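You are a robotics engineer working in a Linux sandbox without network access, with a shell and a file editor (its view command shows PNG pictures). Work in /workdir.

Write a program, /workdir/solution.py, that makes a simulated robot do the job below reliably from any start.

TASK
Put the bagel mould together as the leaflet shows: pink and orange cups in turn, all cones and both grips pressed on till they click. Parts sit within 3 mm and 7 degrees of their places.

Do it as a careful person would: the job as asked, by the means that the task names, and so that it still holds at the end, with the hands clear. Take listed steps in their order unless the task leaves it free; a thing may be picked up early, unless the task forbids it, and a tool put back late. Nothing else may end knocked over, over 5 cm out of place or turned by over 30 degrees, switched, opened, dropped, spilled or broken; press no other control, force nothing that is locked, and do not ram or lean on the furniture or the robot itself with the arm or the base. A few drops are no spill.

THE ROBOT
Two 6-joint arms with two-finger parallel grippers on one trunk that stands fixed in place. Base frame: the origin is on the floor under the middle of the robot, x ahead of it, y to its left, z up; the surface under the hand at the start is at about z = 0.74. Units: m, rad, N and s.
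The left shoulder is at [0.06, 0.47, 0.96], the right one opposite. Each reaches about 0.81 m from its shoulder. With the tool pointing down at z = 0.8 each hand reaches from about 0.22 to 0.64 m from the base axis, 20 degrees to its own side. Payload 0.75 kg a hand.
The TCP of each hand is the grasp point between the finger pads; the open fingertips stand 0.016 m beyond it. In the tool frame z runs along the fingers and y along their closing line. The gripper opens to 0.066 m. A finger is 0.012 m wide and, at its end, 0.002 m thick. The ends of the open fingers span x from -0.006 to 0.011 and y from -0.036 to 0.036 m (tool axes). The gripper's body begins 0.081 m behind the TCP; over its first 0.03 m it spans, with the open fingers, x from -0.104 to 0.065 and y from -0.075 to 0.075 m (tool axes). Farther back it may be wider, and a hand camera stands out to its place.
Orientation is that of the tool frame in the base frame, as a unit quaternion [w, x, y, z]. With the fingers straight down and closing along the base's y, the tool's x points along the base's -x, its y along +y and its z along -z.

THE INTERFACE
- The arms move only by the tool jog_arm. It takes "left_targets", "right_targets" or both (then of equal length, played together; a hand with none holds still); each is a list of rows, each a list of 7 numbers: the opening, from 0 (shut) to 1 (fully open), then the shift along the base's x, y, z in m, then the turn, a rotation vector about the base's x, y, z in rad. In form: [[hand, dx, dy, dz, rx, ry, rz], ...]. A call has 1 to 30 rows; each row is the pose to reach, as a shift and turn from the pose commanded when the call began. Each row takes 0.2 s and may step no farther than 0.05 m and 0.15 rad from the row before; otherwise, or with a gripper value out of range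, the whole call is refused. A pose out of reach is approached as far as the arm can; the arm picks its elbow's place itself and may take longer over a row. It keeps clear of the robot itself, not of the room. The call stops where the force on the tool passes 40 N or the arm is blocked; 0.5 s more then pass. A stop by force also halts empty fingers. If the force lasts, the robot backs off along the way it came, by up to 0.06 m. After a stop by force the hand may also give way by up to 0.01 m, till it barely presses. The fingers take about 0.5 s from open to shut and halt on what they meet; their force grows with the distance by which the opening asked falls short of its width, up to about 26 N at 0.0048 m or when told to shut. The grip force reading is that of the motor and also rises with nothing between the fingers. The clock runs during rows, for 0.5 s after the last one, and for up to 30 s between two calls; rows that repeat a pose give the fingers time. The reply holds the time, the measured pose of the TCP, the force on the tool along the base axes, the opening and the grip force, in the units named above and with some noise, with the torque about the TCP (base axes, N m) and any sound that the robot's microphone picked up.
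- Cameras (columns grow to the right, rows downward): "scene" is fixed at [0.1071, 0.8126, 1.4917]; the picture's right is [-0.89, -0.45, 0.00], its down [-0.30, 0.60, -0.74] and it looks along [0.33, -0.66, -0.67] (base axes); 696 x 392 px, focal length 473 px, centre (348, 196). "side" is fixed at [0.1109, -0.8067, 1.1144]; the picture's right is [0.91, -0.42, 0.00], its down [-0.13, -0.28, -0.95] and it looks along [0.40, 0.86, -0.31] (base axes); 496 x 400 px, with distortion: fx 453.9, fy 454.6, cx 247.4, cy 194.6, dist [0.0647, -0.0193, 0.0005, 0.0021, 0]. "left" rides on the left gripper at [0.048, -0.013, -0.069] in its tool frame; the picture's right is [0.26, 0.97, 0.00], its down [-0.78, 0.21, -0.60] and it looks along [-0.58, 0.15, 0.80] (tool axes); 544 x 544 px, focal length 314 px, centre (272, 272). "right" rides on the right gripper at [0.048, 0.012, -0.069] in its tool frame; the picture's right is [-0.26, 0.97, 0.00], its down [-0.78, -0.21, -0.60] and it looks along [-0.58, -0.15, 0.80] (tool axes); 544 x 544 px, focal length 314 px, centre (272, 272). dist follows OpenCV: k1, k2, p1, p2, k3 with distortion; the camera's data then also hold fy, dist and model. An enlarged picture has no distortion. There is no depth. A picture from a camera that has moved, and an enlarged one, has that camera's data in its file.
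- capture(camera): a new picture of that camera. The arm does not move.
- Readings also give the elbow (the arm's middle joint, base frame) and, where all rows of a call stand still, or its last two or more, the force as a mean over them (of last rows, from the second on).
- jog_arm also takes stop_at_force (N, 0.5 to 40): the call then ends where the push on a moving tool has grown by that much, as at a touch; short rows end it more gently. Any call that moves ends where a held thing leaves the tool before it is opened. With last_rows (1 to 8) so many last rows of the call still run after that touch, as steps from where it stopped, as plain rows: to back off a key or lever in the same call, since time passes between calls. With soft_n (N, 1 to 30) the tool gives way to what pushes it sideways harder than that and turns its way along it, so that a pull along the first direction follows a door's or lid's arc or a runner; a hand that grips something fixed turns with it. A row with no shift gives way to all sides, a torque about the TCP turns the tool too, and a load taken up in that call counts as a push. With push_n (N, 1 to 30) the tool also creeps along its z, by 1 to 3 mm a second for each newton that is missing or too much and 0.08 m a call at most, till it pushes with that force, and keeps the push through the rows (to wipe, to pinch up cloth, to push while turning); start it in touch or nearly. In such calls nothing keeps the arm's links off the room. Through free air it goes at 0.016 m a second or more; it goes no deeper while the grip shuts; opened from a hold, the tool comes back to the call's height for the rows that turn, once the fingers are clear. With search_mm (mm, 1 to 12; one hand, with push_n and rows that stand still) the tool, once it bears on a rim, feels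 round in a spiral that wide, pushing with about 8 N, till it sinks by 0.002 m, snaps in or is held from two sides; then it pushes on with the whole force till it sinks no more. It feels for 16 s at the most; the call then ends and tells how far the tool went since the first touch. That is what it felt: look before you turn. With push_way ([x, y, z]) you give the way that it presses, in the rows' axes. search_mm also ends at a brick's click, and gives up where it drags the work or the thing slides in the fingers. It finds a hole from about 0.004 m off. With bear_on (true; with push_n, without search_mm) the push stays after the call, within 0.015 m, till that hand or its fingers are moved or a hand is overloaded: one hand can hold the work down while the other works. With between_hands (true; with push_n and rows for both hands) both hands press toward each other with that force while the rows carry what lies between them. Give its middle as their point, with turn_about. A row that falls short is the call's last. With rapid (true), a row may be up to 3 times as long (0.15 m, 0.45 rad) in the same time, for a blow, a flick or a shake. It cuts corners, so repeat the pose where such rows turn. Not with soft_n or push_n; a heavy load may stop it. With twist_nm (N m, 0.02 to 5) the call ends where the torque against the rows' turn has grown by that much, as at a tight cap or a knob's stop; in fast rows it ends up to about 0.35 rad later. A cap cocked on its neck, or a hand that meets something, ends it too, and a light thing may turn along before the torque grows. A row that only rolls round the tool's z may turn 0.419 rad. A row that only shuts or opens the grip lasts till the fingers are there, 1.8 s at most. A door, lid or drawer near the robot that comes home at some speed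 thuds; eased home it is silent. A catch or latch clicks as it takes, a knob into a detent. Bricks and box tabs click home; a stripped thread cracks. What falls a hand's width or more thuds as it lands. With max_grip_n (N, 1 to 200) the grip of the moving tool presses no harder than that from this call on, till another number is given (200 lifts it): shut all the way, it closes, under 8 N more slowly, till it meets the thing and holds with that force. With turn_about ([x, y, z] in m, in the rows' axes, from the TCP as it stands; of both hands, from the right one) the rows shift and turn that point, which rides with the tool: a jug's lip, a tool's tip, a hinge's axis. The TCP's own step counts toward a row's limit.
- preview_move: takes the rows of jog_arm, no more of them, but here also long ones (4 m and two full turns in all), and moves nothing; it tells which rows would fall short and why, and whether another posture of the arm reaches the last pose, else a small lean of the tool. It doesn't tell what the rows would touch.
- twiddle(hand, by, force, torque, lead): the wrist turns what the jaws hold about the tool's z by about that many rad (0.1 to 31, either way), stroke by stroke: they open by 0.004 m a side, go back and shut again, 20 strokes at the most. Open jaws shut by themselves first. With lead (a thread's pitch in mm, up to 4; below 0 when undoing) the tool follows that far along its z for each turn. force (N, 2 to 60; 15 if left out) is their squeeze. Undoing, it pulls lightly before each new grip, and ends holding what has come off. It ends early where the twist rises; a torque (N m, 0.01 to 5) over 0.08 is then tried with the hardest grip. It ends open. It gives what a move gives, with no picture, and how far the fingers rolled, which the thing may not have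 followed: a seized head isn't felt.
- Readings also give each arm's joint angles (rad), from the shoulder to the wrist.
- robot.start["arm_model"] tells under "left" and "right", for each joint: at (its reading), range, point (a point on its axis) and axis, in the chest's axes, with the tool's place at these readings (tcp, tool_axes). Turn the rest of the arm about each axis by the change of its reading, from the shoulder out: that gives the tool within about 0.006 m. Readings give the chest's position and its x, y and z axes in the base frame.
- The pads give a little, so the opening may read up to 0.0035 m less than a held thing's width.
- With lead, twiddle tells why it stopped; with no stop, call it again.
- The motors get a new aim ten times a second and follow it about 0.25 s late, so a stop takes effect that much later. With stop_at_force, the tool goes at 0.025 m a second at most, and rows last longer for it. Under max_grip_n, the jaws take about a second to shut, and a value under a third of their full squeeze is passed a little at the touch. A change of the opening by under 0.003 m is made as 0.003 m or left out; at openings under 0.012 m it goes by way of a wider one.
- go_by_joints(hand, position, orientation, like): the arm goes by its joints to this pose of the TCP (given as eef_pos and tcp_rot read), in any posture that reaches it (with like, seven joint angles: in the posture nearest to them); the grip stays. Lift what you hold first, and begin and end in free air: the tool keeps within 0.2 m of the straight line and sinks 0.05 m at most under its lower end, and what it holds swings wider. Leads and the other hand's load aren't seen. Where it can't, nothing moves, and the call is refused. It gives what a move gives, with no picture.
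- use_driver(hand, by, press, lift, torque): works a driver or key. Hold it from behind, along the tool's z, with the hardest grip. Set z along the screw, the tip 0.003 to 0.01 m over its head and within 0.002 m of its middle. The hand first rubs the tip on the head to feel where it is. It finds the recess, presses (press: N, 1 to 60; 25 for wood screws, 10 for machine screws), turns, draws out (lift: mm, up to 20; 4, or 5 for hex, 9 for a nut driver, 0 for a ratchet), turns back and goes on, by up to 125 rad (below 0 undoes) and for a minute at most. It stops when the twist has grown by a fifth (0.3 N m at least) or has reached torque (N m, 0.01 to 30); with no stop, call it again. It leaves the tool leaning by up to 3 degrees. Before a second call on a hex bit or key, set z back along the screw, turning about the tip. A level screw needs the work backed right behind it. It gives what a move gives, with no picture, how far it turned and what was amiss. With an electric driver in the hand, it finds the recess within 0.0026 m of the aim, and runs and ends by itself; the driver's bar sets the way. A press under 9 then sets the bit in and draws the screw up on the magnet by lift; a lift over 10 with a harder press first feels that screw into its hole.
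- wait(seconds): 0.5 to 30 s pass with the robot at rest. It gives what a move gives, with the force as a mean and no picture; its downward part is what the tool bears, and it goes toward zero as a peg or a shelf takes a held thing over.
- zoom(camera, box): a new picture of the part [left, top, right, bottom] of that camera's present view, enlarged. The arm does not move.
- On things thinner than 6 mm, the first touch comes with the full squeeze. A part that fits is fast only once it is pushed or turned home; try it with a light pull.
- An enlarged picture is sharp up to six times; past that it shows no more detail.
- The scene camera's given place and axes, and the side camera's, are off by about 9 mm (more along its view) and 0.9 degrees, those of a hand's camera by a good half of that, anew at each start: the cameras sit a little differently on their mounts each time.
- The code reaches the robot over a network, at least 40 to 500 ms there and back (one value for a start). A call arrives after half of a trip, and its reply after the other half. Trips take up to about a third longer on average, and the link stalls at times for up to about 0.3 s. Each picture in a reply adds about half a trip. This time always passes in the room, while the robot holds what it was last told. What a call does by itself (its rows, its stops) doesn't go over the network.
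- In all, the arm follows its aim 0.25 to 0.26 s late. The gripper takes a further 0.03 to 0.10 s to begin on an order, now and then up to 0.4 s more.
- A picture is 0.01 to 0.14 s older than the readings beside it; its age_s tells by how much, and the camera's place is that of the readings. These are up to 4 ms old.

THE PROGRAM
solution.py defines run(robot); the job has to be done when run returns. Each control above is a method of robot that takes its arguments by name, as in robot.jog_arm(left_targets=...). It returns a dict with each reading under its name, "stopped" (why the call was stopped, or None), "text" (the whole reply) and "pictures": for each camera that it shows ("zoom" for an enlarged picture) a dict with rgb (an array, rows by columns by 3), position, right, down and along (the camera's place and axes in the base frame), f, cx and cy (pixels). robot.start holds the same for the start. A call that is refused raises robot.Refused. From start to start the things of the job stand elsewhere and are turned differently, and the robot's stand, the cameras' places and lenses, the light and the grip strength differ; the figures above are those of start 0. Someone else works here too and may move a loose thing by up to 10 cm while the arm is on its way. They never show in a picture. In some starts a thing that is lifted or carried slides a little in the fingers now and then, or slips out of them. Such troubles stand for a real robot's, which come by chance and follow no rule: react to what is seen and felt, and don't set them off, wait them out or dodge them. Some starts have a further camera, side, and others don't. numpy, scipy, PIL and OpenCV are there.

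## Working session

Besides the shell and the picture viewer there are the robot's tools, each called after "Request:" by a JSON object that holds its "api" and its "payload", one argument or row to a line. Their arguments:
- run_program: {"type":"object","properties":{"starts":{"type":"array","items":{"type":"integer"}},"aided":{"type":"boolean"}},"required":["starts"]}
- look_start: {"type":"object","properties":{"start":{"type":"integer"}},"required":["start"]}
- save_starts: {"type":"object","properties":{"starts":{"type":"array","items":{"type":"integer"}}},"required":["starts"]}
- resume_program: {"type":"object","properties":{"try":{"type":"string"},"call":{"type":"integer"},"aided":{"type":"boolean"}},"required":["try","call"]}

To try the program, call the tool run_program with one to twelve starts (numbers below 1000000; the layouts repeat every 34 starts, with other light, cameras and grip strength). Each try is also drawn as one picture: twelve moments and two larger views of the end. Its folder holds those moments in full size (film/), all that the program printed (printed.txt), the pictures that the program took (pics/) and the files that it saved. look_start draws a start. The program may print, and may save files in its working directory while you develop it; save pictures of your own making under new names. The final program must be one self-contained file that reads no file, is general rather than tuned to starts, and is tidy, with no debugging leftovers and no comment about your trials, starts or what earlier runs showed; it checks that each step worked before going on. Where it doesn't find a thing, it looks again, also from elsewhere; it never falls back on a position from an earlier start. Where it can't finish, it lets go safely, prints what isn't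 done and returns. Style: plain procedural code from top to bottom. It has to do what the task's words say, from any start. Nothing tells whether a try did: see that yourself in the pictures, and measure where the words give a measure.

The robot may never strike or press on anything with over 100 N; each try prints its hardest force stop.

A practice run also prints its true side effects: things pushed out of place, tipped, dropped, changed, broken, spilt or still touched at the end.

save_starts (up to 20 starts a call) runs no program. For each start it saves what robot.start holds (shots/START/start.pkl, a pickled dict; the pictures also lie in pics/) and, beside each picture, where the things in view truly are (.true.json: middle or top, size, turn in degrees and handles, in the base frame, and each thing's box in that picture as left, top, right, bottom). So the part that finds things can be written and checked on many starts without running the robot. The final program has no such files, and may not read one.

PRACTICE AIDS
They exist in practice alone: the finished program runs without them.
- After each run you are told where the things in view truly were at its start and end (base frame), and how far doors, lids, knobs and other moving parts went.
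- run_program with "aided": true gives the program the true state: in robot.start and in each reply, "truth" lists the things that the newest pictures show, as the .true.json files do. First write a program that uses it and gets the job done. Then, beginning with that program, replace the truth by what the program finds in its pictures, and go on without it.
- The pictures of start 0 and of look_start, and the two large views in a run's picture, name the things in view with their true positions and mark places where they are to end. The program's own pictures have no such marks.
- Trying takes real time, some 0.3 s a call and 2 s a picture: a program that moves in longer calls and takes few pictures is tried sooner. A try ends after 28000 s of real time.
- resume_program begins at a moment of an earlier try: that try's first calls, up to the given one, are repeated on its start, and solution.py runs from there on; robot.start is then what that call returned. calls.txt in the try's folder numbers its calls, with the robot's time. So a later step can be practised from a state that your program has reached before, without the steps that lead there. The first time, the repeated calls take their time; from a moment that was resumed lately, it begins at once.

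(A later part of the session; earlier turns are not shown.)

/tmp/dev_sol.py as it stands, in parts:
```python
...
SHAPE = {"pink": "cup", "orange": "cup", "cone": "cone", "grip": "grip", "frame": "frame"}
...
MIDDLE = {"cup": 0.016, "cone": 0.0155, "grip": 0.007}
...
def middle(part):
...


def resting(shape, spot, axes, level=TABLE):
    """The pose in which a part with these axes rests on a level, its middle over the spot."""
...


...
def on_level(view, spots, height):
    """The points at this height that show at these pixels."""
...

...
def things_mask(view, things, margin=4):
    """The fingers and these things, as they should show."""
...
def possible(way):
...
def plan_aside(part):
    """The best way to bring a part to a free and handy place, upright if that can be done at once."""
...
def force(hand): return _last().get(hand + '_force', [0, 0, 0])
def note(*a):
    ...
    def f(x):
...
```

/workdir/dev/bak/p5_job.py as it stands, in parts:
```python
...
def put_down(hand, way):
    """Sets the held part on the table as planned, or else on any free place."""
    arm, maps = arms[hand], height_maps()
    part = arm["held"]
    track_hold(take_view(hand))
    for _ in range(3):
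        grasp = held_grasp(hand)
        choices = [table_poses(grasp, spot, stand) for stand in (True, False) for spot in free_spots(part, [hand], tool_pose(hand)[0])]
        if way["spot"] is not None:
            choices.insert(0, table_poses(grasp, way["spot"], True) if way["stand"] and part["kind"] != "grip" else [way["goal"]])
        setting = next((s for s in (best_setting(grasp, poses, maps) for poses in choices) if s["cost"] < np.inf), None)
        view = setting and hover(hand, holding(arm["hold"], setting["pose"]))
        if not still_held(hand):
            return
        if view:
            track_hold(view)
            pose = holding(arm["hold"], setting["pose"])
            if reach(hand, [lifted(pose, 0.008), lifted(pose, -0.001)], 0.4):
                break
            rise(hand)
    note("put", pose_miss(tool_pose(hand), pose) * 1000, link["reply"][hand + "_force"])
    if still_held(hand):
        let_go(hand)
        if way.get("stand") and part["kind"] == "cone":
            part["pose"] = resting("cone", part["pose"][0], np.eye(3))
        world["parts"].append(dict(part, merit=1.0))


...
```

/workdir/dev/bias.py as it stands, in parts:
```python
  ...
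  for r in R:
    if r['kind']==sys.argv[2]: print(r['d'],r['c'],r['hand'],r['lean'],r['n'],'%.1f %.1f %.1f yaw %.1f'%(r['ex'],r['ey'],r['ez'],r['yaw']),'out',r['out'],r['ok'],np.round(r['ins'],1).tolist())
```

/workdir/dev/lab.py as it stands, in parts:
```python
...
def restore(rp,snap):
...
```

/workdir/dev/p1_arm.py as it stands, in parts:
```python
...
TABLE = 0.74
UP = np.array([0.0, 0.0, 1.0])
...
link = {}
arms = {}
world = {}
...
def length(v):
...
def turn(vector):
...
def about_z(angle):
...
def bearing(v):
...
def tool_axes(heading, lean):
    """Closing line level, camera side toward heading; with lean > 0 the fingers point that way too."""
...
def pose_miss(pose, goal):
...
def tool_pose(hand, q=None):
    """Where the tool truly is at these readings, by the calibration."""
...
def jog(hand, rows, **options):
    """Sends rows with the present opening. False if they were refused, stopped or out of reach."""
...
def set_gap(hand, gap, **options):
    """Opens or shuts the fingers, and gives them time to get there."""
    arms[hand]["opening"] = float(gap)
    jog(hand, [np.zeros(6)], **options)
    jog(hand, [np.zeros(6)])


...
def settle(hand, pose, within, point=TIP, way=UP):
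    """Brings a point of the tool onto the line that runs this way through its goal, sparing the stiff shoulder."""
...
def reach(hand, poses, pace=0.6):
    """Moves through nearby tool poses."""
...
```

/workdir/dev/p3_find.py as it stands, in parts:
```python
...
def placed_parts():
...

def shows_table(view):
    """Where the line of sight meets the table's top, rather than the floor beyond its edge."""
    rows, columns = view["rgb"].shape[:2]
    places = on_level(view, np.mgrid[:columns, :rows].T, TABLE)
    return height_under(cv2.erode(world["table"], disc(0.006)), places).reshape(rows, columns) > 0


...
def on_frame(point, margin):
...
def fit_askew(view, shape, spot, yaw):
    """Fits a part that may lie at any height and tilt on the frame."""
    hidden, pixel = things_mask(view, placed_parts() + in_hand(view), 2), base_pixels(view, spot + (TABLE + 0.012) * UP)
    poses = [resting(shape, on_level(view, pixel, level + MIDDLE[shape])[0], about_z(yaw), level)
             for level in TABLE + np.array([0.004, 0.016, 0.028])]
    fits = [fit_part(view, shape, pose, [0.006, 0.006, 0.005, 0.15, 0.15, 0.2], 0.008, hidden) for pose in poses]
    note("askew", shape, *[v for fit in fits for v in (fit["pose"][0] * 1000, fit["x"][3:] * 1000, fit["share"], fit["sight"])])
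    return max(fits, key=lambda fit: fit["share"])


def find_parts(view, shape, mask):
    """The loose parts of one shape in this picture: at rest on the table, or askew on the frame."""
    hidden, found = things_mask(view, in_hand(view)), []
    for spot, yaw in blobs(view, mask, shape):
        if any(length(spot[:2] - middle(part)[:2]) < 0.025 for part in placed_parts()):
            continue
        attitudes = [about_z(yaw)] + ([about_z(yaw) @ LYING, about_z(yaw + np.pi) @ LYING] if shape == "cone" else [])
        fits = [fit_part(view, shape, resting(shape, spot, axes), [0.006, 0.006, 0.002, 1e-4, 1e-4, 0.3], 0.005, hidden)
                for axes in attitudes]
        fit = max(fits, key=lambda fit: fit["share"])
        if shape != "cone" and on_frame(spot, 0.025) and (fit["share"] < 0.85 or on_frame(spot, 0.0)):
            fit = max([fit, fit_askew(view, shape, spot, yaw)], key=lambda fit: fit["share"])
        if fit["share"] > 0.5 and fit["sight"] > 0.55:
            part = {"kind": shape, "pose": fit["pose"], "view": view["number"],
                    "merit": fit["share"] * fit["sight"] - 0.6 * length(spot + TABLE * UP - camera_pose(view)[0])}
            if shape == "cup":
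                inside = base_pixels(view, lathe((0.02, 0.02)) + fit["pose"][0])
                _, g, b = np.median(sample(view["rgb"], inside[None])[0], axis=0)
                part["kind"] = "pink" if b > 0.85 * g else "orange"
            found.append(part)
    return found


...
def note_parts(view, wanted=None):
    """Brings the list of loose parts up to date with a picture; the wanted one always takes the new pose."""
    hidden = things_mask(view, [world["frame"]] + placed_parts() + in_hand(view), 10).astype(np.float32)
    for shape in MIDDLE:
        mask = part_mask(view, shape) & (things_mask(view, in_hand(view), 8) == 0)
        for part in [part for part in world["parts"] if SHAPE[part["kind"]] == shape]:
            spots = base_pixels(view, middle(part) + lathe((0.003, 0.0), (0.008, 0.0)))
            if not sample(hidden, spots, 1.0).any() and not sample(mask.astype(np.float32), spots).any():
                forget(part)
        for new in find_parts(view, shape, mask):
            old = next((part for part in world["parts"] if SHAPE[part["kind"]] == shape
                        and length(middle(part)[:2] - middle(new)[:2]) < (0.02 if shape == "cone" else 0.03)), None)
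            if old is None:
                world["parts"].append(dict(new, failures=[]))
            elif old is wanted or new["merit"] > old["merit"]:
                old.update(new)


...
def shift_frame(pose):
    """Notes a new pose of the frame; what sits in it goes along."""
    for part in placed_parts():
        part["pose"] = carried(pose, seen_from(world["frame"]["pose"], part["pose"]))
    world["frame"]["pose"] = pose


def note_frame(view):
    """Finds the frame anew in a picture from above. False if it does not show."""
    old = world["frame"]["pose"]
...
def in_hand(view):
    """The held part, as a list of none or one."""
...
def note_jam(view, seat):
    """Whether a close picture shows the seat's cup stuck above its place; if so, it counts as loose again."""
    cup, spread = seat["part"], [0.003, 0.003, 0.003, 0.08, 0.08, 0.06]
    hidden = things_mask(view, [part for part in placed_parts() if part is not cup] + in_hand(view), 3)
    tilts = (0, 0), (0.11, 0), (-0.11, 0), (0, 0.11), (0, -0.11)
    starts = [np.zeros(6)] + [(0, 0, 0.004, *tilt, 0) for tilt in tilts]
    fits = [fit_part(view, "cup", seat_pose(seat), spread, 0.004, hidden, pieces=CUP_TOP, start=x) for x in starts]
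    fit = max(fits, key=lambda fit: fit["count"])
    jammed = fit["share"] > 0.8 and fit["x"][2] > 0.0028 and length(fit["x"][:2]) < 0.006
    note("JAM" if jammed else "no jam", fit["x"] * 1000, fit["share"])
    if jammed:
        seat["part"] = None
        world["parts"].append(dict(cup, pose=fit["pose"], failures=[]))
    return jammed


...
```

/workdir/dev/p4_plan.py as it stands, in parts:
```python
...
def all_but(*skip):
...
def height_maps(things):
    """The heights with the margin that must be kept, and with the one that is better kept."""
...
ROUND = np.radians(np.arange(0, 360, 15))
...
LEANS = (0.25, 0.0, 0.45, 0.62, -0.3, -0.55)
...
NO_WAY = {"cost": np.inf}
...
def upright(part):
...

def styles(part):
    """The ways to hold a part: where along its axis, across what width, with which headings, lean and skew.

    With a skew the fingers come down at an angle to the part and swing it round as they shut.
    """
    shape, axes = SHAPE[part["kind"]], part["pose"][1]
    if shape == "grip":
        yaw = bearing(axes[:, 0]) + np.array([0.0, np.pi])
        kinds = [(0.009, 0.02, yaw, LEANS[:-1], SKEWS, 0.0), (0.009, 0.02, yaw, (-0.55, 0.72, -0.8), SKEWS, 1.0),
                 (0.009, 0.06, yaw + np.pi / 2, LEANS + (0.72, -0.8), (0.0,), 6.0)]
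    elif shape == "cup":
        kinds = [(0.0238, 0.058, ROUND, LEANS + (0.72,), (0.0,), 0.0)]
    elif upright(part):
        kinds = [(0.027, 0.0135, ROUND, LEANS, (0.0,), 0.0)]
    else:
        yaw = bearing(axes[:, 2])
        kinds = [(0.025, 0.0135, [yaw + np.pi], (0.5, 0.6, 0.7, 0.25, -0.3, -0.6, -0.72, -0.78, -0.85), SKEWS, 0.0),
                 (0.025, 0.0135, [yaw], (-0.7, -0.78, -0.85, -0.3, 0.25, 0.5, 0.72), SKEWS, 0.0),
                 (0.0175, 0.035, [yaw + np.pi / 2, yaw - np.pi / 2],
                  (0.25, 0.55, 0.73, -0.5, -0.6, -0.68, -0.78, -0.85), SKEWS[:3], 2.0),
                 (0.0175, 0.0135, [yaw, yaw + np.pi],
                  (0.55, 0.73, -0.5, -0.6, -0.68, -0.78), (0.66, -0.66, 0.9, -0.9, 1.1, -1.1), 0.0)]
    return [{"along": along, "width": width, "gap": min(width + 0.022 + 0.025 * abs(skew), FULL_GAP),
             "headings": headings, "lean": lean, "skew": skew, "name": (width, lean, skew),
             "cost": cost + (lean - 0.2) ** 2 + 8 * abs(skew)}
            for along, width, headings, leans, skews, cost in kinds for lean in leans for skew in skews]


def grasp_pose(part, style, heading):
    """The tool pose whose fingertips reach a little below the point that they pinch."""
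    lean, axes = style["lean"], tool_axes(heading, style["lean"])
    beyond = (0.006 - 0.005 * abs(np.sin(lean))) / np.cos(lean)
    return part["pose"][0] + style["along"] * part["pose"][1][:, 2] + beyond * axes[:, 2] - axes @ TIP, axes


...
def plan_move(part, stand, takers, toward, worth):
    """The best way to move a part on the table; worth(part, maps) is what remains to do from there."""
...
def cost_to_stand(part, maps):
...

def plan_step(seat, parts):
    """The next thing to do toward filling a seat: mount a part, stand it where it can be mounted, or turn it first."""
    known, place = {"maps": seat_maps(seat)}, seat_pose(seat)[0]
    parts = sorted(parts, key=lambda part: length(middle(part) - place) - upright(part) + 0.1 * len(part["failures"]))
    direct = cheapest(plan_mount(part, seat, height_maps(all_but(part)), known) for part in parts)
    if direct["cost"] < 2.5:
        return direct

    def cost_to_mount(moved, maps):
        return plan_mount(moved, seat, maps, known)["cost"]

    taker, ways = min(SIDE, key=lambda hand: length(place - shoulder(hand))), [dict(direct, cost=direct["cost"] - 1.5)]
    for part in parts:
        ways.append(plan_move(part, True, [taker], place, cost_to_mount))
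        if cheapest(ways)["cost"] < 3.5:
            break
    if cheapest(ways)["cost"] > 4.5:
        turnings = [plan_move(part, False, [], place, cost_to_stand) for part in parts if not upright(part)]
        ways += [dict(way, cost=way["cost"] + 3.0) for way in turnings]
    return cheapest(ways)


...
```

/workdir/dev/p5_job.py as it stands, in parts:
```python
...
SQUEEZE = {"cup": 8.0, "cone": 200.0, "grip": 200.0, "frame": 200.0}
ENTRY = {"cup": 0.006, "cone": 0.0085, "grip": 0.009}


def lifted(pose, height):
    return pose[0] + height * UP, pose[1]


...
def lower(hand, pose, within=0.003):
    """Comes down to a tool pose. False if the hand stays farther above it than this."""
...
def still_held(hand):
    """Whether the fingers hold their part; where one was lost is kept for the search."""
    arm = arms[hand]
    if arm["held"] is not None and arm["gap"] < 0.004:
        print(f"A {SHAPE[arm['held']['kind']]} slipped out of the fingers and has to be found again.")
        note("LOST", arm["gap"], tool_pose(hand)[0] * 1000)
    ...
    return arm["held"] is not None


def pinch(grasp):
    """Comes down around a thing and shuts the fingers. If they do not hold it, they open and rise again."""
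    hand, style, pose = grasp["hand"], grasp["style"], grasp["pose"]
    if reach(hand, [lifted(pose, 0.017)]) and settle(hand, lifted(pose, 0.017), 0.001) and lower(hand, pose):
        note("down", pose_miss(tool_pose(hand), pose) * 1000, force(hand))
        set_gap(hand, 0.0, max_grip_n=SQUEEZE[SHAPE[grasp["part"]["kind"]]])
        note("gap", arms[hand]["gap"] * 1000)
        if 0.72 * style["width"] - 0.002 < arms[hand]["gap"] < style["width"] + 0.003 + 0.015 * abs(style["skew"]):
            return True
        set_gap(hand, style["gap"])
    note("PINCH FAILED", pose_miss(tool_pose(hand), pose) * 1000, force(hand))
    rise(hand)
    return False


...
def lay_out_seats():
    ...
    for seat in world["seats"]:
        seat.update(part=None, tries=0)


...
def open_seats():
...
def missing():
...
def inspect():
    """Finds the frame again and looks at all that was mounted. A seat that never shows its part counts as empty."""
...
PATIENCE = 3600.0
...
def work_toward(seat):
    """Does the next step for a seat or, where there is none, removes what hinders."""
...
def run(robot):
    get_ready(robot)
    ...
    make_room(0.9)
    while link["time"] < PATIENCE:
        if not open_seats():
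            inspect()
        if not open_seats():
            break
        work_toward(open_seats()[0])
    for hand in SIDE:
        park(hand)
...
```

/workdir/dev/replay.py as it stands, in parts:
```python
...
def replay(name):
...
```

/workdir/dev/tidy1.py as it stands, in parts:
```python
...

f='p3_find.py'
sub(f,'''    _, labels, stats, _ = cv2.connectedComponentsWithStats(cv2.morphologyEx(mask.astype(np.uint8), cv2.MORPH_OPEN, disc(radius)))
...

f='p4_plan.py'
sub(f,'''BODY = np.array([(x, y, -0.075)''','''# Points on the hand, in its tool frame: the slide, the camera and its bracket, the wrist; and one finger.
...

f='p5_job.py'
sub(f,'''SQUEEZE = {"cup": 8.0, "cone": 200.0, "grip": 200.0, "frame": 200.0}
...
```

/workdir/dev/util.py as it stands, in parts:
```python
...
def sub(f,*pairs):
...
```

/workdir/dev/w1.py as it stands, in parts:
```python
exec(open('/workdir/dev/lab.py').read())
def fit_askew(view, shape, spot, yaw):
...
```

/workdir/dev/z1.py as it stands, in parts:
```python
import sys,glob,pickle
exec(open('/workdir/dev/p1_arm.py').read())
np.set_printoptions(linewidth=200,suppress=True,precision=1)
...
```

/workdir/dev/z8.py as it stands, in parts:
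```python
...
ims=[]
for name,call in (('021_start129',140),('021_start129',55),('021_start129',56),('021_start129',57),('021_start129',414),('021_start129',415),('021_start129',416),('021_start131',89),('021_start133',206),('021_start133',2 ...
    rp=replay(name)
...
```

```bash
cd /workdir/dev; mkdir -p bak/pre22; cp p?_*.py bak/pre22/; python3 - <<'E'
from util import sub
sub('p1_arm.py','''    """Opens or shuts the fingers, and gives them time to get there."""
    arms[hand]["opening"] = float(gap)
    jog(hand, [np.zeros(6)], **options)
    jog(hand, [np.zeros(6)])
''','''    """Opens or shuts the fingers, and waits till they are at rest."""
    arm = arms[hand]
    arm["opening"] = float(gap)
    jog(hand, [np.zeros(6)], **options)
    for _ in range(4):
        before = arm["gap"]
        jog(hand, [np.zeros(6)])
        if abs(arm["gap"] - before) < 0.001:
            break
''')
sub('p3_find.py','''    poses = [resting(shape, on_level(view, pixel, level + MIDDLE[shape])[0], about_z(yaw), level)
             for level in TABLE + np.array([0.004, 0.016, 0.028])]
''','''    guesses = [(about_z(yaw), TABLE + height) for height in (0.004, 0.016, 0.028)]
    if shape == "cup":
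        guesses += [(turn(0.52 * about_z(way)[:, 0]), TABLE + 0.004) for way in ROUND[::2]]
    poses = [resting(shape, on_level(view, pixel, level + MIDDLE[shape])[0], axes, level) for axes, level in guesses]
''',
'''    note("askew", shape, *[v for fit in fits for v in (fit["pose"][0] * 1000, fit["x"][3:] * 1000, fit["share"], fit["sight"])])
''','''    note("askew", shape, *[v for fit in sorted(fits, key=lambda f: -f["share"])[:2] for v in (fit["pose"][0] * 1000, fit["pose"][1][:2, 2] * 100, fit["share"], fit["sight"])])
''',
'''def shows_table(view):''','''def is_taken(spot):
    """Whether a mounted part sits here."""
    return any(length(spot[:2] - middle(part)[:2]) < 0.025 for part in placed_parts())


def shows_table(view):''',
'''        if any(length(spot[:2] - middle(part)[:2]) < 0.025 for part in placed_parts()):
            continue
''','''        if is_taken(spot):
            continue
''',
'''    hidden = things_mask(view, [world["frame"]] + placed_parts() + in_hand(view), 10).astype(np.float32)
    for shape in MIDDLE:
''','''    for shape in MIDDLE:
        covers = placed_parts() + in_hand(view) + ([] if shape == "cup" else [world["frame"]])
        hidden = things_mask(view, covers, 10).astype(np.float32)
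''',
'''    """Notes a new pose of the frame; what sits in it goes along."""''','''    """Notes a new pose of the frame; what sits in it goes along, and no longer passes for a loose part."""''',
'''    world["frame"]["pose"] = pose


def note_frame''','''    world["frame"]["pose"] = pose
    world["parts"] = [part for part in world["parts"] if not is_taken(middle(part))]


def note_frame''')
sub('p4_plan.py','''def styles(part):''','''def cup_headings(axis, lean):
    """The headings with which the fingers come from a cup's open side and meet its wall at one height."""
    tilt = length(axis[:2])
    from_top = axis[2] * np.cos(lean) - tilt * np.sin(lean) * np.cos(ROUND) > 0.72
    return ROUND[from_top & (tilt * abs(np.sin(ROUND)) < 0.08)] + (bearing(axis) if tilt > 0.02 else 0.0)


def styles(part):''',
'''        kinds = [(0.0238, 0.058, ROUND, LEANS + (0.72,), (0.0,), 0.0)]
''','''        kinds = [(0.0248, 0.058, cup_headings(axes[:, 2], lean), (lean,), (0.0,), 0.0) for lean in LEANS + (0.72,)]
''',
'''            for along, width, headings, leans, skews, cost in kinds for lean in leans for skew in skews]
''','''            for along, width, headings, leans, skews, cost in kinds if len(headings)
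            for lean in leans for skew in skews]
''',
'''    lean, axes = style["lean"], tool_axes(heading, style["lean"])
    beyond = (0.006 - 0.005 * abs(np.sin(lean))) / np.cos(lean)
''','''    axes = tool_axes(heading, style["lean"])
    steepness = -axes[:, 2] @ (part["pose"][1][:, 2] if SHAPE[part["kind"]] == "cup" else UP)
    beyond = (0.006 - 0.005 * np.sqrt(max(1 - steepness ** 2, 0.0))) / steepness
''',
'''def plan_step(seat, parts):''','''def plan_turning(part, toward):
    """The best way to lay a lying part down so that it is easier to stand up than now."""
    way = NO_WAY if upright(part) else plan_move(part, False, [], toward, cost_to_stand)
    return way if way["cost"] < cost_to_stand(part, height_maps(all_but(part))) else NO_WAY


def plan_step(seat, parts):''',
'''        turnings = [plan_move(part, False, [], place, cost_to_stand) for part in parts if not upright(part)]
        ways += [dict(way, cost=way["cost"] + 3.0) for way in turnings]
''','''        ways += [dict(way, cost=way["cost"] + 3.0) for way in (plan_turning(part, place) for part in parts)]
''')
sub('p5_job.py','''ENTRY = {"cup": 0.006, "cone": 0.0085, "grip": 0.009}
''','''ENTRY = {"cup": 0.006, "cone": 0.0085, "grip": 0.009}

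# Below this opening the fingers have lost a part; above the other they have a cup by its flange, which slips.
EMPTY_GAP = {"cup": 0.04, "cone": 0.004, "grip": 0.004}
FLANGE_GAP = 0.0502
''',
'''    if arm["held"] is not None and arm["gap"] < 0.004:''','''    if arm["held"] is not None and arm["gap"] < EMPTY_GAP[SHAPE[arm["held"]["kind"]]]:''',
'''    hand, style, pose = grasp["hand"], grasp["style"], grasp["pose"]
    if reach(hand, [lifted(pose, 0.017)]) and settle(hand, lifted(pose, 0.017), 0.001) and lower(hand, pose):
        note("down", pose_miss(tool_pose(hand), pose) * 1000, force(hand))
        set_gap(hand, 0.0, max_grip_n=SQUEEZE[SHAPE[grasp["part"]["kind"]]])
        note("gap", arms[hand]["gap"] * 1000)
        if 0.72 * style["width"] - 0.002 < arms[hand]["gap"] < style["width"] + 0.003 + 0.015 * abs(style["skew"]):
            return True
        set_gap(hand, style["gap"])
''','''    hand, style, pose, shape = grasp["hand"], grasp["style"], grasp["pose"], SHAPE[grasp["part"]["kind"]]
    for last in (False, True):
        if not (reach(hand, [lifted(pose, 0.017)]) and settle(hand, lifted(pose, 0.017), 0.001) and lower(hand, pose)):
            break
        note("down", pose_miss(tool_pose(hand), pose) * 1000, force(hand))
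        set_gap(hand, 0.0, max_grip_n=SQUEEZE[shape])
        gap = arms[hand]["gap"]
        note("gap", gap * 1000)
        held = 0.72 * style["width"] - 0.002 < gap < style["width"] + 0.003 + 0.015 * abs(style["skew"])
        if held and (last or shape != "cup" or gap < FLANGE_GAP):
            return True
        set_gap(hand, style["gap"])
        if not held:
            break
        note("FLANGE")
        pose = lifted(pose, 0.003)
''',
'''        seat.update(part=None, tries=0)
''','''        seat["part"] = None
''',
'''    while link["time"] < PATIENCE:
        if not open_seats():
            inspect()
        if not open_seats():
            break
        work_toward(open_seats()[0])
''','''    for _ in range(3):
        for seat in world["seats"]:
            seat["tries"] = 0
        while open_seats() and link["time"] < PATIENCE:
            work_toward(open_seats()[0])
        inspect()
        if not missing():
            break
''')
E
grep -n "tries" p*.py; grep -n "lean_on\|max_grip\|def jog_arm" sim.py mock.py | head
```

```text
p5_job.py:349:    return [seat for seat in world["seats"] if seat_is_ready(seat) and seat["tries"] < 12]
p5_job.py:457:    seat["tries"] += 1
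p5_job.py:468:    seat["tries"] += 2
p5_job.py:486:            seat["tries"] = 0
sim.py:68:    def jog_arm(s,left_targets=None,right_targets=None,**k):
mock.py:16:    def jog_arm(s,left_targets=None,right_targets=None,**k):
```

```bash
cd /workdir/dev; cat > w2.py <<'E'
exec(open('/workdir/dev/lab.py').read())
for name,calls in (('021_start129',(160,162,224,315)),('021_start133',(224,227,233,243,255,259)),('021_start131',(94,96))):
    rp=replay(name)
    for sn in rp['snaps']:
        if sn['call'] in calls:
            v=restore(rp,sn); t=time.time(); note_parts(v); t1=time.time()
            for p in world['parts']:
                if on_frame(middle(p),0):
                    w=plan_aside(p)
                    print(name,sn['call'],p['kind'],(middle(p)*1000).round(),p['pose'][1][:2,2].round(2),'%.2f'%p['merit'],'|',w.get('hand'),w.get('style',{}).get('name'),'%.2f'%w['cost'],w.get('stand'),np.round(w.get('heading',0),2),(w['hold'][0]*1000).round(1) if possible(w) else '', '%.1f %.1f'%(t1-t,time.time()-t1))
E
python3 w2.py; (time python3 sim.py 3) 2>&1 | tail -8
```

```text
021_start129 160 orange [556.  32. 766.] [ 0.55 -0.32] 0.74 | None None inf None 0  0.4 0.0
021_start129 162 orange [557.  31. 764.] [ 0.56 -0.33] 0.86 | None None inf None 0  0.4 0.0
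021_start129 224 orange [557.  30. 765.] [ 0.56 -0.34] 0.88 | None None inf None 0  0.3 0.0
021_start129 315 orange [557.  29. 764.] [ 0.53 -0.28] 0.87 | None None inf None 0  0.3 0.0
021_start133 224 orange [463. -22. 765.] [-0.13 -0.45] 0.73 | right (0.058, 0.25, 0.0) 0.18 True 1.29 [ 8.4  0.  35.9] 0.3 0.4
021_start133 227 orange [462. -24. 762.] [-0.14 -0.43] 0.88 | right (0.058, 0.45, 0.0) 0.17 True 1.26 [ 3.2  0.  35.7] 0.4 0.4
021_start133 233 orange [462. -24. 762.] [-0.12 -0.42] 0.88 | right (0.058, 0.45, 0.0) 0.35 True 1.28 [ 2.7 -0.  35.6] 0.3 0.4
021_start133 243 orange [464. -32. 762.] [-0.06 -0.44] 0.78 | right (0.058, -0.3, 0.0) 1.40 True -1.71 [-1.2  0.  36. ] 0.3 0.4
021_start133 255 orange [471. -50. 762.] [-0.18 -0.29] 0.81 | right (0.058, 0.62, 0.0) 1.27 True 1.0 [-3.9  0.  35.9] 0.5 0.4
021_start133 255 pink [ 452. -136.  758.] [-0.01 -0.  ] 0.43 | right (0.058, 0.25, 0.0) 1.11 True 5.24 [-3.4 -0.2 35.9] 0.5 0.8
021_start133 259 orange [471. -50. 762.] [-0.19 -0.28] 0.80 | right (0.058, 0.62, 0.0) 1.30 True 0.98 [-4.1 -0.  35.8] 0.4 0.4
021_start133 259 pink [ 452. -136.  758.] [-0.01 -0.  ] 0.43 | right (0.058, 0.25, 0.0) 1.08 True 5.24 [-3.4 -0.2 35.9] 0.4 0.6
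021_start131 94 pink [553.  79. 772.] [ 0.02 -0.01] 0.40 | left (0.058, 0.45, 0.0) 0.15 True -0.03 [-8.5 -0.1 34.7] 0.3 0.6
021_start131 96 pink [552.  80. 773.] [0.01 0.04] 0.88 | left (0.058, 0.62, 0.0) 0.25 True 6.28 [-11.9   0.9  33. ] 0.3 0.5
The mould is complete.
real 52 in calls 5 calls 585 cpu 58
3 calls 585 sim 987 in 14 fast 8 of 14

real	0m52.611s
user	0m57.227s
sys	0m0.740s
```

```bash
cd /workdir/dev; sed -i 's/np.cos(ROUND) > 0.72/np.cos(ROUND) > 0.33/' p4_plan.py; python3 w2.py; cat drop.py >/dev/null; cat guard.py devtools.py | head -60
```

```text
021_start129 160 orange [556.  32. 766.] [ 0.55 -0.32] 0.74 | left (0.058, 0.45, 0.0) 0.57 False -0.53 [-19.9  -0.   23.5] 0.4 0.1
021_start129 162 orange [557.  31. 764.] [ 0.56 -0.33] 0.86 | left (0.058, 0.45, 0.0) 1.31 False -0.53 [-20.    0.   23.2] 0.4 0.1
021_start129 224 orange [557.  30. 765.] [ 0.56 -0.34] 0.88 | left (0.058, 0.45, 0.0) 0.79 False -0.54 [-20.1   0.   23.1] 0.3 0.2
021_start129 315 orange [557.  29. 764.] [ 0.53 -0.28] 0.87 | left (0.058, -0.55, 0.0) 0.81 False 2.66 [25.7  0.  22.3] 0.3 0.2
021_start133 224 orange [463. -22. 765.] [-0.13 -0.45] 0.73 | right (0.058, 0.25, 0.0) 0.18 True 1.29 [ 8.4  0.  35.9] 0.3 0.5
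021_start133 227 orange [462. -24. 762.] [-0.14 -0.43] 0.88 | right (0.058, 0.45, 0.0) 0.17 True 1.26 [ 3.2  0.  35.7] 0.3 0.4
021_start133 233 orange [462. -24. 762.] [-0.12 -0.42] 0.88 | right (0.058, 0.45, 0.0) 0.35 True 1.28 [ 2.7 -0.  35.6] 0.3 0.4
021_start133 243 orange [464. -32. 762.] [-0.06 -0.44] 0.78 | right (0.058, -0.3, 0.0) 1.40 True -1.71 [-1.2  0.  36. ] 0.3 0.5
021_start133 255 orange [471. -50. 762.] [-0.18 -0.29] 0.81 | right (0.058, 0.62, 0.0) 1.27 True 1.0 [-3.9  0.  35.9] 0.5 0.4
021_start133 255 pink [ 452. -136.  758.] [-0.01 -0.  ] 0.43 | right (0.058, 0.25, 0.0) 1.11 True 5.24 [-3.4 -0.2 35.9] 0.5 0.8
021_start133 259 orange [471. -50. 762.] [-0.19 -0.28] 0.80 | right (0.058, 0.62, 0.0) 1.30 True 0.98 [-4.1 -0.  35.8] 0.3 0.4
021_start133 259 pink [ 452. -136.  758.] [-0.01 -0.  ] 0.43 | right (0.058, 0.25, 0.0) 1.08 True 5.24 [-3.4 -0.2 35.9] 0.3 0.6
021_start131 94 pink [553.  79. 772.] [ 0.02 -0.01] 0.40 | left (0.058, 0.45, 0.0) 0.15 True -0.03 [-8.5 -0.1 34.7] 0.3 0.5
021_start131 96 pink [552.  80. 773.] [0.01 0.04] 0.88 | left (0.058, 0.62, 0.0) 0.25 True 6.28 [-11.9   0.9  33. ] 0.4 0.5
import faulthandler as _fh, sys as _sys
_fh.dump_traceback_later(LIMIT_S, exit=True, file=open('hang.txt', 'w'))
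import pickle as _pk, time as _tm
LOG = []
class _Spy:
    def __init__(self, robot):
        self._r = robot; self.start = robot.start; self.Refused = robot.Refused; self.n = 0
    def __getattr__(self, name):
        f = getattr(self._r, name)
        def g(**kw):
            t = _tm.time(); r = f(**kw); self.n += 1
            e = {k: v for k, v in r.items() if k != 'pictures'}
            e['pictures'] = {c: {k: v for k, v in p.items() if k != 'rgb'} for c, p in r['pictures'].items()}
            e['real'] = _tm.time() - t
            LOG.append((name, kw, e))
            return r
        return g
_run = run
def run(robot):
    _pk.dump({k: v for k, v in robot.start.items() if k != 'pictures'}, open('start.pkl', 'wb'))
    t = _tm.time(); spy = _Spy(robot)
    try:
        _run(spy)
    finally:
        _pk.dump(LOG, open('log.pkl', 'wb'))
        print('real', round(_tm.time() - t), 'in calls', round(sum(e[2]['real'] for e in LOG)), 'calls', len(LOG), 'cpu', round(_tm.process_time()))
```

```bash
cd /workdir/dev; echo 'DROPS={"cup":(2,4,7)}; OFFS=(0.008,0.012,0.016,0.022)' > dropcfg.py; ./build.sh 4000 p1_arm.py p2_see.py p3_find.py p4_plan.py p5_job.py notes.py dropcfg.py drop.py
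```

```text
(no output)
```

Request:
{"api": "run_program", "payload": {
  "starts": [129,133,136,137,138,139]
}}

```text
start 129: the program ran to its end; ended at 1303 s after 881 calls; force stops 0; side effects: none; picture: runs/022_start129/film.png
truly, at the start (base frame, m): mould frame middle [0.521, -0.057, 0.753], turned -92.0 degrees; pink ring cup middle [0.334, 0.052, 0.754], turned 77.0 degrees; orange ring cup middle [0.553, 0.399, 0.754], turned 163.0 degrees; pink ring cup middle [0.483, 0.285, 0.754], turned -103.0 degrees; orange ring cup middle [0.558, 0.167, 0.754], turned -112.0 degrees; pink ring cup middle [0.405, 0.418, 0.754], turned 137.0 degrees; orange ring cup middle [0.347, 0.2, 0.754], turned -24.0 degrees; centre cone middle [0.272, -0.249, 0.748], turned 76.0 degrees; centre cone middle [0.372, -0.484, 0.748], turned 160.0 degrees; centre cone middle [0.491, -0.31, 0.748], turned -90.0 degrees; centre cone middle [0.335, -0.196, 0.748], turned -132.0 degrees; centre cone middle [0.381, -0.018, 0.748], turned 22.0 degrees; centre cone middle [0.356, -0.256, 0.748], turned 153.0 degrees; end grip middle [0.372, -0.411, 0.748], turned -128.0 degrees; end grip middle [0.455, -0.426, 0.748], turned 153.0 degrees; leaflet middle [0.771, -0.144, 0.873], turned -90.0 degrees
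truly, at the end (base frame, m): mould frame middle [0.522, -0.067, 0.753], turned -91.0 degrees; pink ring cup middle [0.564, -0.068, 0.757], turned 32.0 degrees; orange ring cup middle [0.48, -0.068, 0.757], turned 60.0 degrees; pink ring cup middle [0.479, -0.152, 0.757], turned 97.0 degrees; orange ring cup middle [0.563, -0.152, 0.757], turned 88.0 degrees; pink ring cup middle [0.481, 0.016, 0.757], turned 21.0 degrees; orange ring cup middle [0.565, 0.017, 0.757], turned 59.0 degrees; centre cone middle [0.563, -0.152, 0.765], turned -102.0 degrees; centre cone middle [0.479, -0.152, 0.765], turned -29.0 degrees; centre cone middle [0.565, 0.017, 0.765], turned 146.0 degrees; centre cone middle [0.48, -0.068, 0.765], turned 100.0 degrees; centre cone middle [0.481, 0.016, 0.765], turned 75.0 degrees; centre cone middle [0.564, -0.068, 0.765], turned -140.0 degrees; end grip middle [0.523, 0.081, 0.765], turned -90.0 degrees; end grip middle [0.52, -0.215, 0.765], turned -91.0 degrees
A cup slipped out of the fingers and has to be found again.
A cup slipped out of the fingers and has to be found again.
A cup slipped out of the fingers and has to be found again.
The mould is complete.
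real 1296 in calls 1199 calls 881 cpu 90

start 133: the program ran to its end; ended at 1185 s after 725 calls; force stops 0; side effects: none; picture: runs/022_start133/film.png
truly, at the start (base frame, m): mould frame middle [0.501, -0.043, 0.753], turned 76.0 degrees; pink ring cup middle [0.371, 0.207, 0.754], turned -64.0 degrees; orange ring cup middle [0.679, 0.234, 0.754], turned 177.0 degrees; pink ring cup middle [0.582, 0.191, 0.754], turned 112.0 degrees; orange ring cup middle [0.496, 0.472, 0.754], turned -35.0 degrees; pink ring cup middle [0.57, 0.31, 0.754], turned -90.0 degrees; orange ring cup middle [0.358, 0.337, 0.754], turned 131.0 degrees; centre cone middle [0.58, -0.271, 0.748], turned 118.0 degrees; centre cone middle [0.691, -0.135, 0.748], turned 131.0 degrees; centre cone middle [0.387, -0.27, 0.748], turned -16.0 degrees; centre cone middle [0.462, -0.349, 0.748], turned 106.0 degrees; centre cone middle [0.505, -0.366, 0.748], turned -94.0 degrees; centre cone middle [0.461, -0.29, 0.748], turned 158.0 degrees; end grip middle [0.379, -0.344, 0.748], turned -141.0 degrees; end grip middle [0.508, -0.443, 0.748], turned -96.0 degrees
truly, at the end (base frame, m): mould frame middle [0.501, -0.046, 0.753], turned 75.0 degrees; pink ring cup middle [0.542, -0.058, 0.757], turned -5.0 degrees; orange ring cup middle [0.521, -0.139, 0.757], turned 108.0 degrees; pink ring cup middle [0.44, -0.118, 0.757], turned 14.0 degrees; orange ring cup middle [0.462, -0.036, 0.757], turned -168.0 degrees; pink ring cup middle [0.482, 0.046, 0.757], turned 172.0 degrees; orange ring cup middle [0.563, 0.025, 0.757], turned -174.0 degrees; centre cone middle [0.563, 0.025, 0.765], turned -9.0 degrees; centre cone middle [0.44, -0.118, 0.765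], turned -54.0 degrees; centre cone middle [0.521, -0.139, 0.765], turned 140.0 degrees; centre cone middle [0.482, 0.046, 0.765], turned -3.0 degrees; centre cone middle [0.462, -0.036, 0.765], turned 131.0 degrees; centre cone middle [0.542, -0.058, 0.765], turned 30.0 degrees; end grip middle [0.464, -0.19, 0.765], turned -105.0 degrees; end grip middle [0.539, 0.097, 0.765], turned -104.0 degrees
A cup slipped out of the fingers and has to be found again.
A cup slipped out of the fingers and has to be found again.
A cup slipped out of the fingers and has to be found again.
The mould is complete.
real 1109 in calls 1056 calls 725 cpu 48

start 136: the program ran to its end; ended at 1069 s after 701 calls; force stops 0; side effects: none; picture: runs/022_start136/film.png
truly, at the start (base frame, m): mould frame middle [0.58, 0.071, 0.753], turned -98.0 degrees; pink ring cup middle [0.322, 0.358, 0.754], turned -102.0 degrees; orange ring cup middle [0.727, 0.446, 0.754], turned 180.0 degrees; pink ring cup middle [0.482, 0.409, 0.754], turned 108.0 degrees; orange ring cup middle [0.611, 0.548, 0.754], turned -124.0 degrees; pink ring cup middle [0.43, 0.316, 0.754], turned 93.0 degrees; orange ring cup middle [0.389, 0.161, 0.754], turned -56.0 degrees; centre cone middle [0.594, -0.199, 0.748], turned 176.0 degrees; centre cone middle [0.437, -0.007, 0.748], turned -77.0 degrees; centre cone middle [0.418, -0.389, 0.748], turned -95.0 degrees; centre cone middle [0.564, -0.294, 0.748], turned 112.0 degrees; centre cone middle [0.533, -0.139, 0.748], turned -27.0 degrees; centre cone middle [0.592, -0.13, 0.748], turned -12.0 degrees; end grip middle [0.36, 0.008, 0.748], turned -5.0 degrees; end grip middle [0.703, -0.28, 0.748], turned 70.0 degrees
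truly, at the end (base frame, m): mould frame middle [0.576, 0.132, 0.753], turned -111.0 degrees; pink ring cup middle [0.506, 0.069, 0.757], turned -49.0 degrees; orange ring cup middle [0.588, 0.047, 0.763], turned 155.0 degrees; pink ring cup middle [0.568, 0.226, 0.757], turned 142.0 degrees; orange ring cup middle [0.646, 0.196, 0.757], turned 179.0 degrees; pink ring cup middle [0.615, 0.117, 0.757], turned -172.0 degrees; orange ring cup middle [0.536, 0.148, 0.757], turned 80.0 degrees; centre cone middle [0.615, 0.117, 0.765], turned -51.0 degrees; centre cone middle [0.646, 0.196, 0.765], turned 139.0 degrees; centre cone middle [0.536, 0.148, 0.765], turned 161.0 degrees; centre cone middle [0.568, 0.226, 0.765], turned -100.0 degrees; centre cone middle [0.506, 0.069, 0.765], turned 168.0 degrees; centre cone middle [0.592, -0.13, 0.748], turned -12.0 degrees; end grip middle [0.523, -0.005, 0.765], turned 69.0 degrees; end grip middle [0.63, 0.27, 0.765], turned -111.0 degrees
A cup slipped out of the fingers and has to be found again.
A cup slipped out of the fingers and has to be found again.
A cup slipped out of the fingers and has to be found again.
Not done: these seats are empty: orange, cone.
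real 1010 in calls 927 calls 701 cpu 80

start 137: the program ran to its end; ended at 1259 s after 786 calls; force stops 0; side effects: none; picture: runs/022_start137/film.png
truly, at the start (base frame, m): mould frame middle [0.481, -0.013, 0.753], turned -87.0 degrees; pink ring cup middle [0.455, 0.463, 0.754], turned 36.0 degrees; orange ring cup middle [0.53, 0.281, 0.754], turned -6.0 degrees; pink ring cup middle [0.424, 0.212, 0.754], turned 3.0 degrees; orange ring cup middle [0.333, 0.118, 0.754], turned -178.0 degrees; pink ring cup middle [0.594, 0.402, 0.754], turned -43.0 degrees; orange ring cup middle [0.324, 0.396, 0.754], turned 163.0 degrees; centre cone middle [0.393, -0.214, 0.748], turned 18.0 degrees; centre cone middle [0.49, -0.365, 0.748], turned 21.0 degrees; centre cone middle [0.285, -0.156, 0.748], turned -138.0 degrees; centre cone middle [0.281, -0.053, 0.748], turned 82.0 degrees; centre cone middle [0.306, 0.003, 0.748], turned 152.0 degrees; centre cone middle [0.354, -0.382, 0.748], turned 113.0 degrees; end grip middle [0.352, -0.271, 0.748], turned 93.0 degrees; end grip middle [0.631, -0.355, 0.748], turned -146.0 degrees
truly, at the end (base frame, m): mould frame middle [0.479, -0.017, 0.753], turned -89.0 degrees; pink ring cup middle [0.522, -0.016, 0.757], turned -71.0 degrees; orange ring cup middle [0.437, -0.017, 0.757], turned -16.0 degrees; pink ring cup middle [0.435, 0.066, 0.757], turned -61.0 degrees; orange ring cup middle [0.523, -0.099, 0.757], turned 162.0 degrees; pink ring cup middle [0.439, -0.102, 0.757], turned -97.0 degrees; orange ring cup middle [0.52, 0.068, 0.757], turned 48.0 degrees; centre cone middle [0.523, -0.099, 0.765], turned 144.0 degrees; centre cone middle [0.52, 0.068, 0.765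], turned -22.0 degrees; centre cone middle [0.435, 0.066, 0.765], turned -45.0 degrees; centre cone middle [0.522, -0.016, 0.765], turned -19.0 degrees; centre cone middle [0.437, -0.017, 0.765], turned -22.0 degrees; centre cone middle [0.439, -0.102, 0.765], turned -50.0 degrees; end grip middle [0.481, -0.165, 0.765], turned 92.0 degrees; end grip middle [0.476, 0.131, 0.765], turned 91.0 degrees
A cup slipped out of the fingers and has to be found again.
A cup slipped out of the fingers and has to be found again.
A cup slipped out of the fingers and has to be found again.
The mould is complete.
real 1162 in calls 1093 calls 786 cpu 71

start 138: the program ran to its end; ended at 1125 s after 733 calls; force stops 0; side effects: none; picture: runs/022_start138/film.png
truly, at the start (base frame, m): mould frame middle [0.545, 0.062, 0.753], turned 91.0 degrees; pink ring cup middle [0.386, 0.097, 0.754], turned 112.0 degrees; orange ring cup middle [0.478, 0.387, 0.754], turned -173.0 degrees; pink ring cup middle [0.504, 0.284, 0.754], turned -78.0 degrees; orange ring cup middle [0.385, 0.291, 0.754], turned -164.0 degrees; pink ring cup middle [0.67, 0.453, 0.754], turned 83.0 degrees; orange ring cup middle [0.336, 0.389, 0.754], turned 172.0 degrees; centre cone middle [0.343, -0.262, 0.748], turned -108.0 degrees; centre cone middle [0.605, -0.252, 0.748], turned -172.0 degrees; centre cone middle [0.299, -0.166, 0.748], turned -32.0 degrees; centre cone middle [0.352, -0.01, 0.748], turned -118.0 degrees; centre cone middle [0.489, -0.228, 0.748], turned -117.0 degrees; centre cone middle [0.362, -0.085, 0.748], turned 114.0 degrees; end grip middle [0.431, -0.141, 0.748], turned -55.0 degrees; end grip middle [0.685, -0.172, 0.748], turned -103.0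 degrees
truly, at the end (base frame, m): mould frame middle [0.546, 0.061, 0.753], turned 91.0 degrees; pink ring cup middle [0.502, 0.145, 0.757], turned 127.0 degrees; orange ring cup middle [0.591, -0.021, 0.757], turned 92.0 degrees; pink ring cup middle [0.589, 0.062, 0.757], turned -156.0 degrees; orange ring cup middle [0.504, 0.061, 0.757], turned 122.0 degrees; pink ring cup middle [0.506, -0.024, 0.757], turned -5.0 degrees; orange ring cup middle [0.587, 0.147, 0.757], turned 4.0 degrees; centre cone middle [0.504, 0.061, 0.765], turned -102.0 degrees; centre cone middle [0.587, 0.147, 0.765], turned 17.0 degrees; centre cone middle [0.506, -0.024, 0.765], turned 93.0 degrees; centre cone middle [0.502, 0.145, 0.765], turned -103.0 degrees; centre cone middle [0.591, -0.021, 0.765], turned 71.0 degrees; centre cone middle [0.589, 0.062, 0.765], turned -107.0 degrees; end grip middle [0.549, -0.087, 0.765], turned 90.0 degrees; end grip middle [0.543, 0.209, 0.765], turned -89.0 degrees
A cup slipped out of the fingers and has to be found again.
A cup slipped out of the fingers and has to be found again.
A cup slipped out of the fingers and has to be found again.
The mould is complete.
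real 1073 in calls 1012 calls 733 cpu 61

start 139: the program ran to its end; ended at 1226 s after 770 calls; force stops 0; side effects: none; picture: runs/022_start139/film.png
truly, at the start (base frame, m): mould frame middle [0.481, 0.082, 0.753], turned 178.0 degrees; pink ring cup middle [0.33, 0.279, 0.754], turned 141.0 degrees; orange ring cup middle [0.617, 0.429, 0.754], turned 101.0 degrees; pink ring cup middle [0.448, 0.318, 0.754], turned -118.0 degrees; orange ring cup middle [0.459, 0.524, 0.754], turned 72.0 degrees; pink ring cup middle [0.614, 0.561, 0.754], turned 59.0 degrees; orange ring cup middle [0.36, 0.507, 0.754], turned 161.0 degrees; centre cone middle [0.362, -0.123, 0.748], turned -32.0 degrees; centre cone middle [0.549, -0.089, 0.748], turned 71.0 degrees; centre cone middle [0.31, -0.061, 0.748], turned -161.0 degrees; centre cone middle [0.282, 0.003, 0.748], turned 7.0 degrees; centre cone middle [0.427, -0.142, 0.748], turned -157.0 degrees; centre cone middle [0.497, -0.167, 0.748], turned 72.0 degrees; end grip middle [0.489, -0.084, 0.748], turned -13.0 degrees; end grip middle [0.303, -0.225, 0.748], turned -146.0 degrees
truly, at the end (base frame, m): mould frame middle [0.463, 0.111, 0.753], turned -170.0 degrees; pink ring cup middle [0.389, 0.054, 0.757], turned -146.0 degrees; orange ring cup middle [0.538, 0.167, 0.757], turned 57.0 degrees; pink ring cup middle [0.553, 0.085, 0.757], turned 85.0 degrees; orange ring cup middle [0.47, 0.071, 0.757], turned 59.0 degrees; pink ring cup middle [0.456, 0.152, 0.757], turned -86.0 degrees; orange ring cup middle [0.373, 0.137, 0.757], turned 114.0 degrees; centre cone middle [0.456, 0.152, 0.765], turned 173.0 degrees; centre cone middle [0.389, 0.054, 0.765], turned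 -48.0 degrees; centre cone middle [0.47, 0.071, 0.765], turned 9.0 degrees; centre cone middle [0.538, 0.167, 0.765], turned -114.0 degrees; centre cone middle [0.553, 0.085, 0.765], turned -29.0 degrees; centre cone middle [0.373, 0.137, 0.765], turned -51.0 degrees; end grip middle [0.608, 0.138, 0.765], turned 11.0 degrees; end grip middle [0.317, 0.085, 0.765], turned -169.0 degrees; pumpkin seed jar middle [0.455, -0.83, 0.778], turned -80.0 degrees
A cup slipped out of the fingers and has to be found again.
A cup slipped out of the fingers and has to be found again.
A cup slipped out of the fingers and has to be found again.
The mould is complete.
real 1158 in calls 1058 calls 770 cpu 94
```

```bash
cd /workdir/dev; grep -E "PLAN|LOST|NOT SEEN|CHANGED|PINCH|gap|EMPTY|NO WAY|JAM|SEARCH|INSPECT|FORCED|FLANGE|DRAG" ../runs/022_start136/notes.txt | cut -c1-130 | head -90; grep -c FLANGE ../runs/022_*/notes.txt
```

```text
44/106s PLAN cone right [439.5 -5.8] (0.0135, 0.6, 0.0) 2.33 stand [440.0 -220.0]
51/122s gap 12.50
60/134s DRAG left [-30.0 0.0 0.0 0.0 0.0 0.0] -0.30 0.38
63/144s INSPECT
65/146s DRAG left [-30.0 0.0 0.0 0.0 0.0 -226.9] -0.30 0.32
71/155s gap 25.60
75/162s INSPECT
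77/164s PLAN pink left [433.0 313.9] (0.058, 0.62, 0.0) 0.34 mount [620.7 110.3]
85/176s gap 47.50
100/194s PLAN pink left [485.0 405.2] (0.058, 0.25, 0.0) 0.05 mount [572.1 218.9]
111/207s gap 48.50
114/211s FORCED DROP pink 22.00
120/221s LOST 0.00 [571.0 219.0 824.4]
120/221s SEARCH [571.0 219.0 740.0]
123/227s PLAN pink left [563.8 213.2] (0.058, 0.0, 0.0) 0.25 stand [520.0 360.0]
135/243s gap 48.20
144/254s PLAN pink left [520.0 360.0] (0.058, 0.25, 0.0) 0.10 mount [572.4 218.2]
154/266s gap 47.50
170/283s PLAN pink left [326.0 354.6] (0.058, 0.25, 0.0) 0.10 mount [513.4 63.8]
178/293s gap 48.60
181/298s FORCED DROP pink 16.00
187/308s LOST 0.00 [514.2 66.6 813.2]
187/308s SEARCH [514.2 66.6 740.0]
190/314s PLAN pink left [505.0 67.9] (0.058, 0.25, 0.0) 0.11 stand [460.0 240.0]
192/320s CHANGED
192/320s PLAN pink left [517.0 64.0] (0.058, 0.45, 0.0) 0.31 stand [560.0 360.0]
201/338s gap 47.30
210/350s PLAN pink left [560.0 360.0] (0.058, 0.25, 0.0) 0.08 mount [512.5 61.6]
219/359s gap 46.50
235/378s PLAN orange left [614.7 545.1] (0.058, 0.45, 0.0) 0.20 mount [649.2 190.6]
244/390s gap 48.30
260/407s PLAN orange left [392.9 159.3] (0.058, 0.62, 0.0) 0.45 mount [590.8 34.3]
262/410s CHANGED
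262/410s PLAN orange left [731.4 445.8] (0.058, 0.62, 0.0) 0.57 mount [590.8 34.3]
273/424s gap 48.50
276/428s FORCED DROP orange 12.00
282/438s LOST 0.00 [582.7 37.5 820.3]
282/438s SEARCH [582.7 37.5 740.0]
285/445s NO WAY orange 2
285/445s SEARCH [390.7 160.7 755.7]
287/449s NO WAY orange 2
287/449s SEARCH [391.2 158.6 757.0]
289/453s NO WAY orange 2
289/453s SEARCH [391.1 158.7 756.4]
291/457s NO WAY orange 2
291/457s SEARCH [391.1 158.7 757.2]
293/462s PLAN orange left [391.1 158.7] (0.058, 0.25, 0.0) 0.09 mount [540.7 142.0]
302/473s gap 48.30
324/498s PLAN cone right [440.0 -220.0] (0.0135, 0.25, 0.0) 0.31 stand [380.0 -80.0]
331/510s gap 12.70
340/520s PLAN cone left [380.0 -80.0] (0.0135, 0.45, 0.0) 0.32 mount [650.6 190.5]
348/536s gap 12.60
367/558s PLAN cone right [595.4 -203.5] (0.0135, 0.7, 0.0) 1.54 stand [460.0 -20.0]
377/579s gap 12.90
386/593s PLAN cone left [460.0 -20.0] (0.0135, 0.62, 0.0) 0.37 mount [620.7 112.4]
395/608s gap 12.60
413/628s PLAN cone right [561.5 -295.9] (0.0135, 0.6, 0.0) 1.38 stand [400.0 60.0]
421/644s gap 12.50
430/656s PLAN cone left [400.0 60.0] (0.0135, 0.25, 0.0) 0.12 mount [573.2 220.0]
440/673s gap 12.40
458/693s PLAN cone right [419.7 -390.4] (0.0135, 0.7, 0.0) 1.04 stand [400.0 60.0]
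466/709s gap 12.60
476/725s PLAN cone left [400.0 60.0] (0.0135, 0.25, 0.0) 0.12 mount [541.2 142.6]
487/744s gap 12.70
511/769s PLAN cone right [533.2 -137.4] (0.0135, 0.5, 0.0) 3.40 lay [440.0 -200.0]
521/795s gap 12.80
530/806s PLAN cone right [439.1 -198.8] (0.0135, 0.7, 0.0) 1.23 stand [420.0 20.0]
537/819s gap 12.40
546/831s PLAN cone left [420.0 20.0] (0.0135, 0.25, 0.0) 0.18 mount [511.2 64.0]
557/850s gap 12.60
586/882s PLAN grip left [361.0 6.8] (0.02, 0.62, 0.0) 1.45 mount [524.1 -7.4]
596/901s gap 18.40
617/931s PLAN grip right [705.4 -281.3] (0.02, 0.62, 0.0) 2.49 stand [380.0 0.0]
629/955s gap 18.40
639/971s PLAN grip left [381.0 -0.2] (0.02, -0.3, 0.0) 1.34 mount [633.3 266.4]
650/989s gap 18.40
667/1007s INSPECT
672/1017s NO WAY orange 1
672/1017s SEARCH [591.6 41.0 764.2]
675/1025s NO WAY orange 1
675/1025s SEARCH [589.8 41.4 764.7]
677/1027s NO WAY orange 1
677/1027s SEARCH [589.5 41.6 765.1]
679/1029s NO WAY orange 1
679/1029s SEARCH [589.6 41.6 764.9]
681/1031s INSPECT
686/1040s NO WAY orange 1
686/1040s SEARCH [589.7 41.5 764.6]
689/1048s NO WAY orange 1
689/1048s SEARCH [589.6 41.3 764.8]
../runs/022_start129/notes.txt:2
../runs/022_start133/notes.txt:0
../runs/022_start136/notes.txt:0
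../runs/022_start137/notes.txt:0
../runs/022_start138/notes.txt:0
../runs/022_start139/notes.txt:0
```

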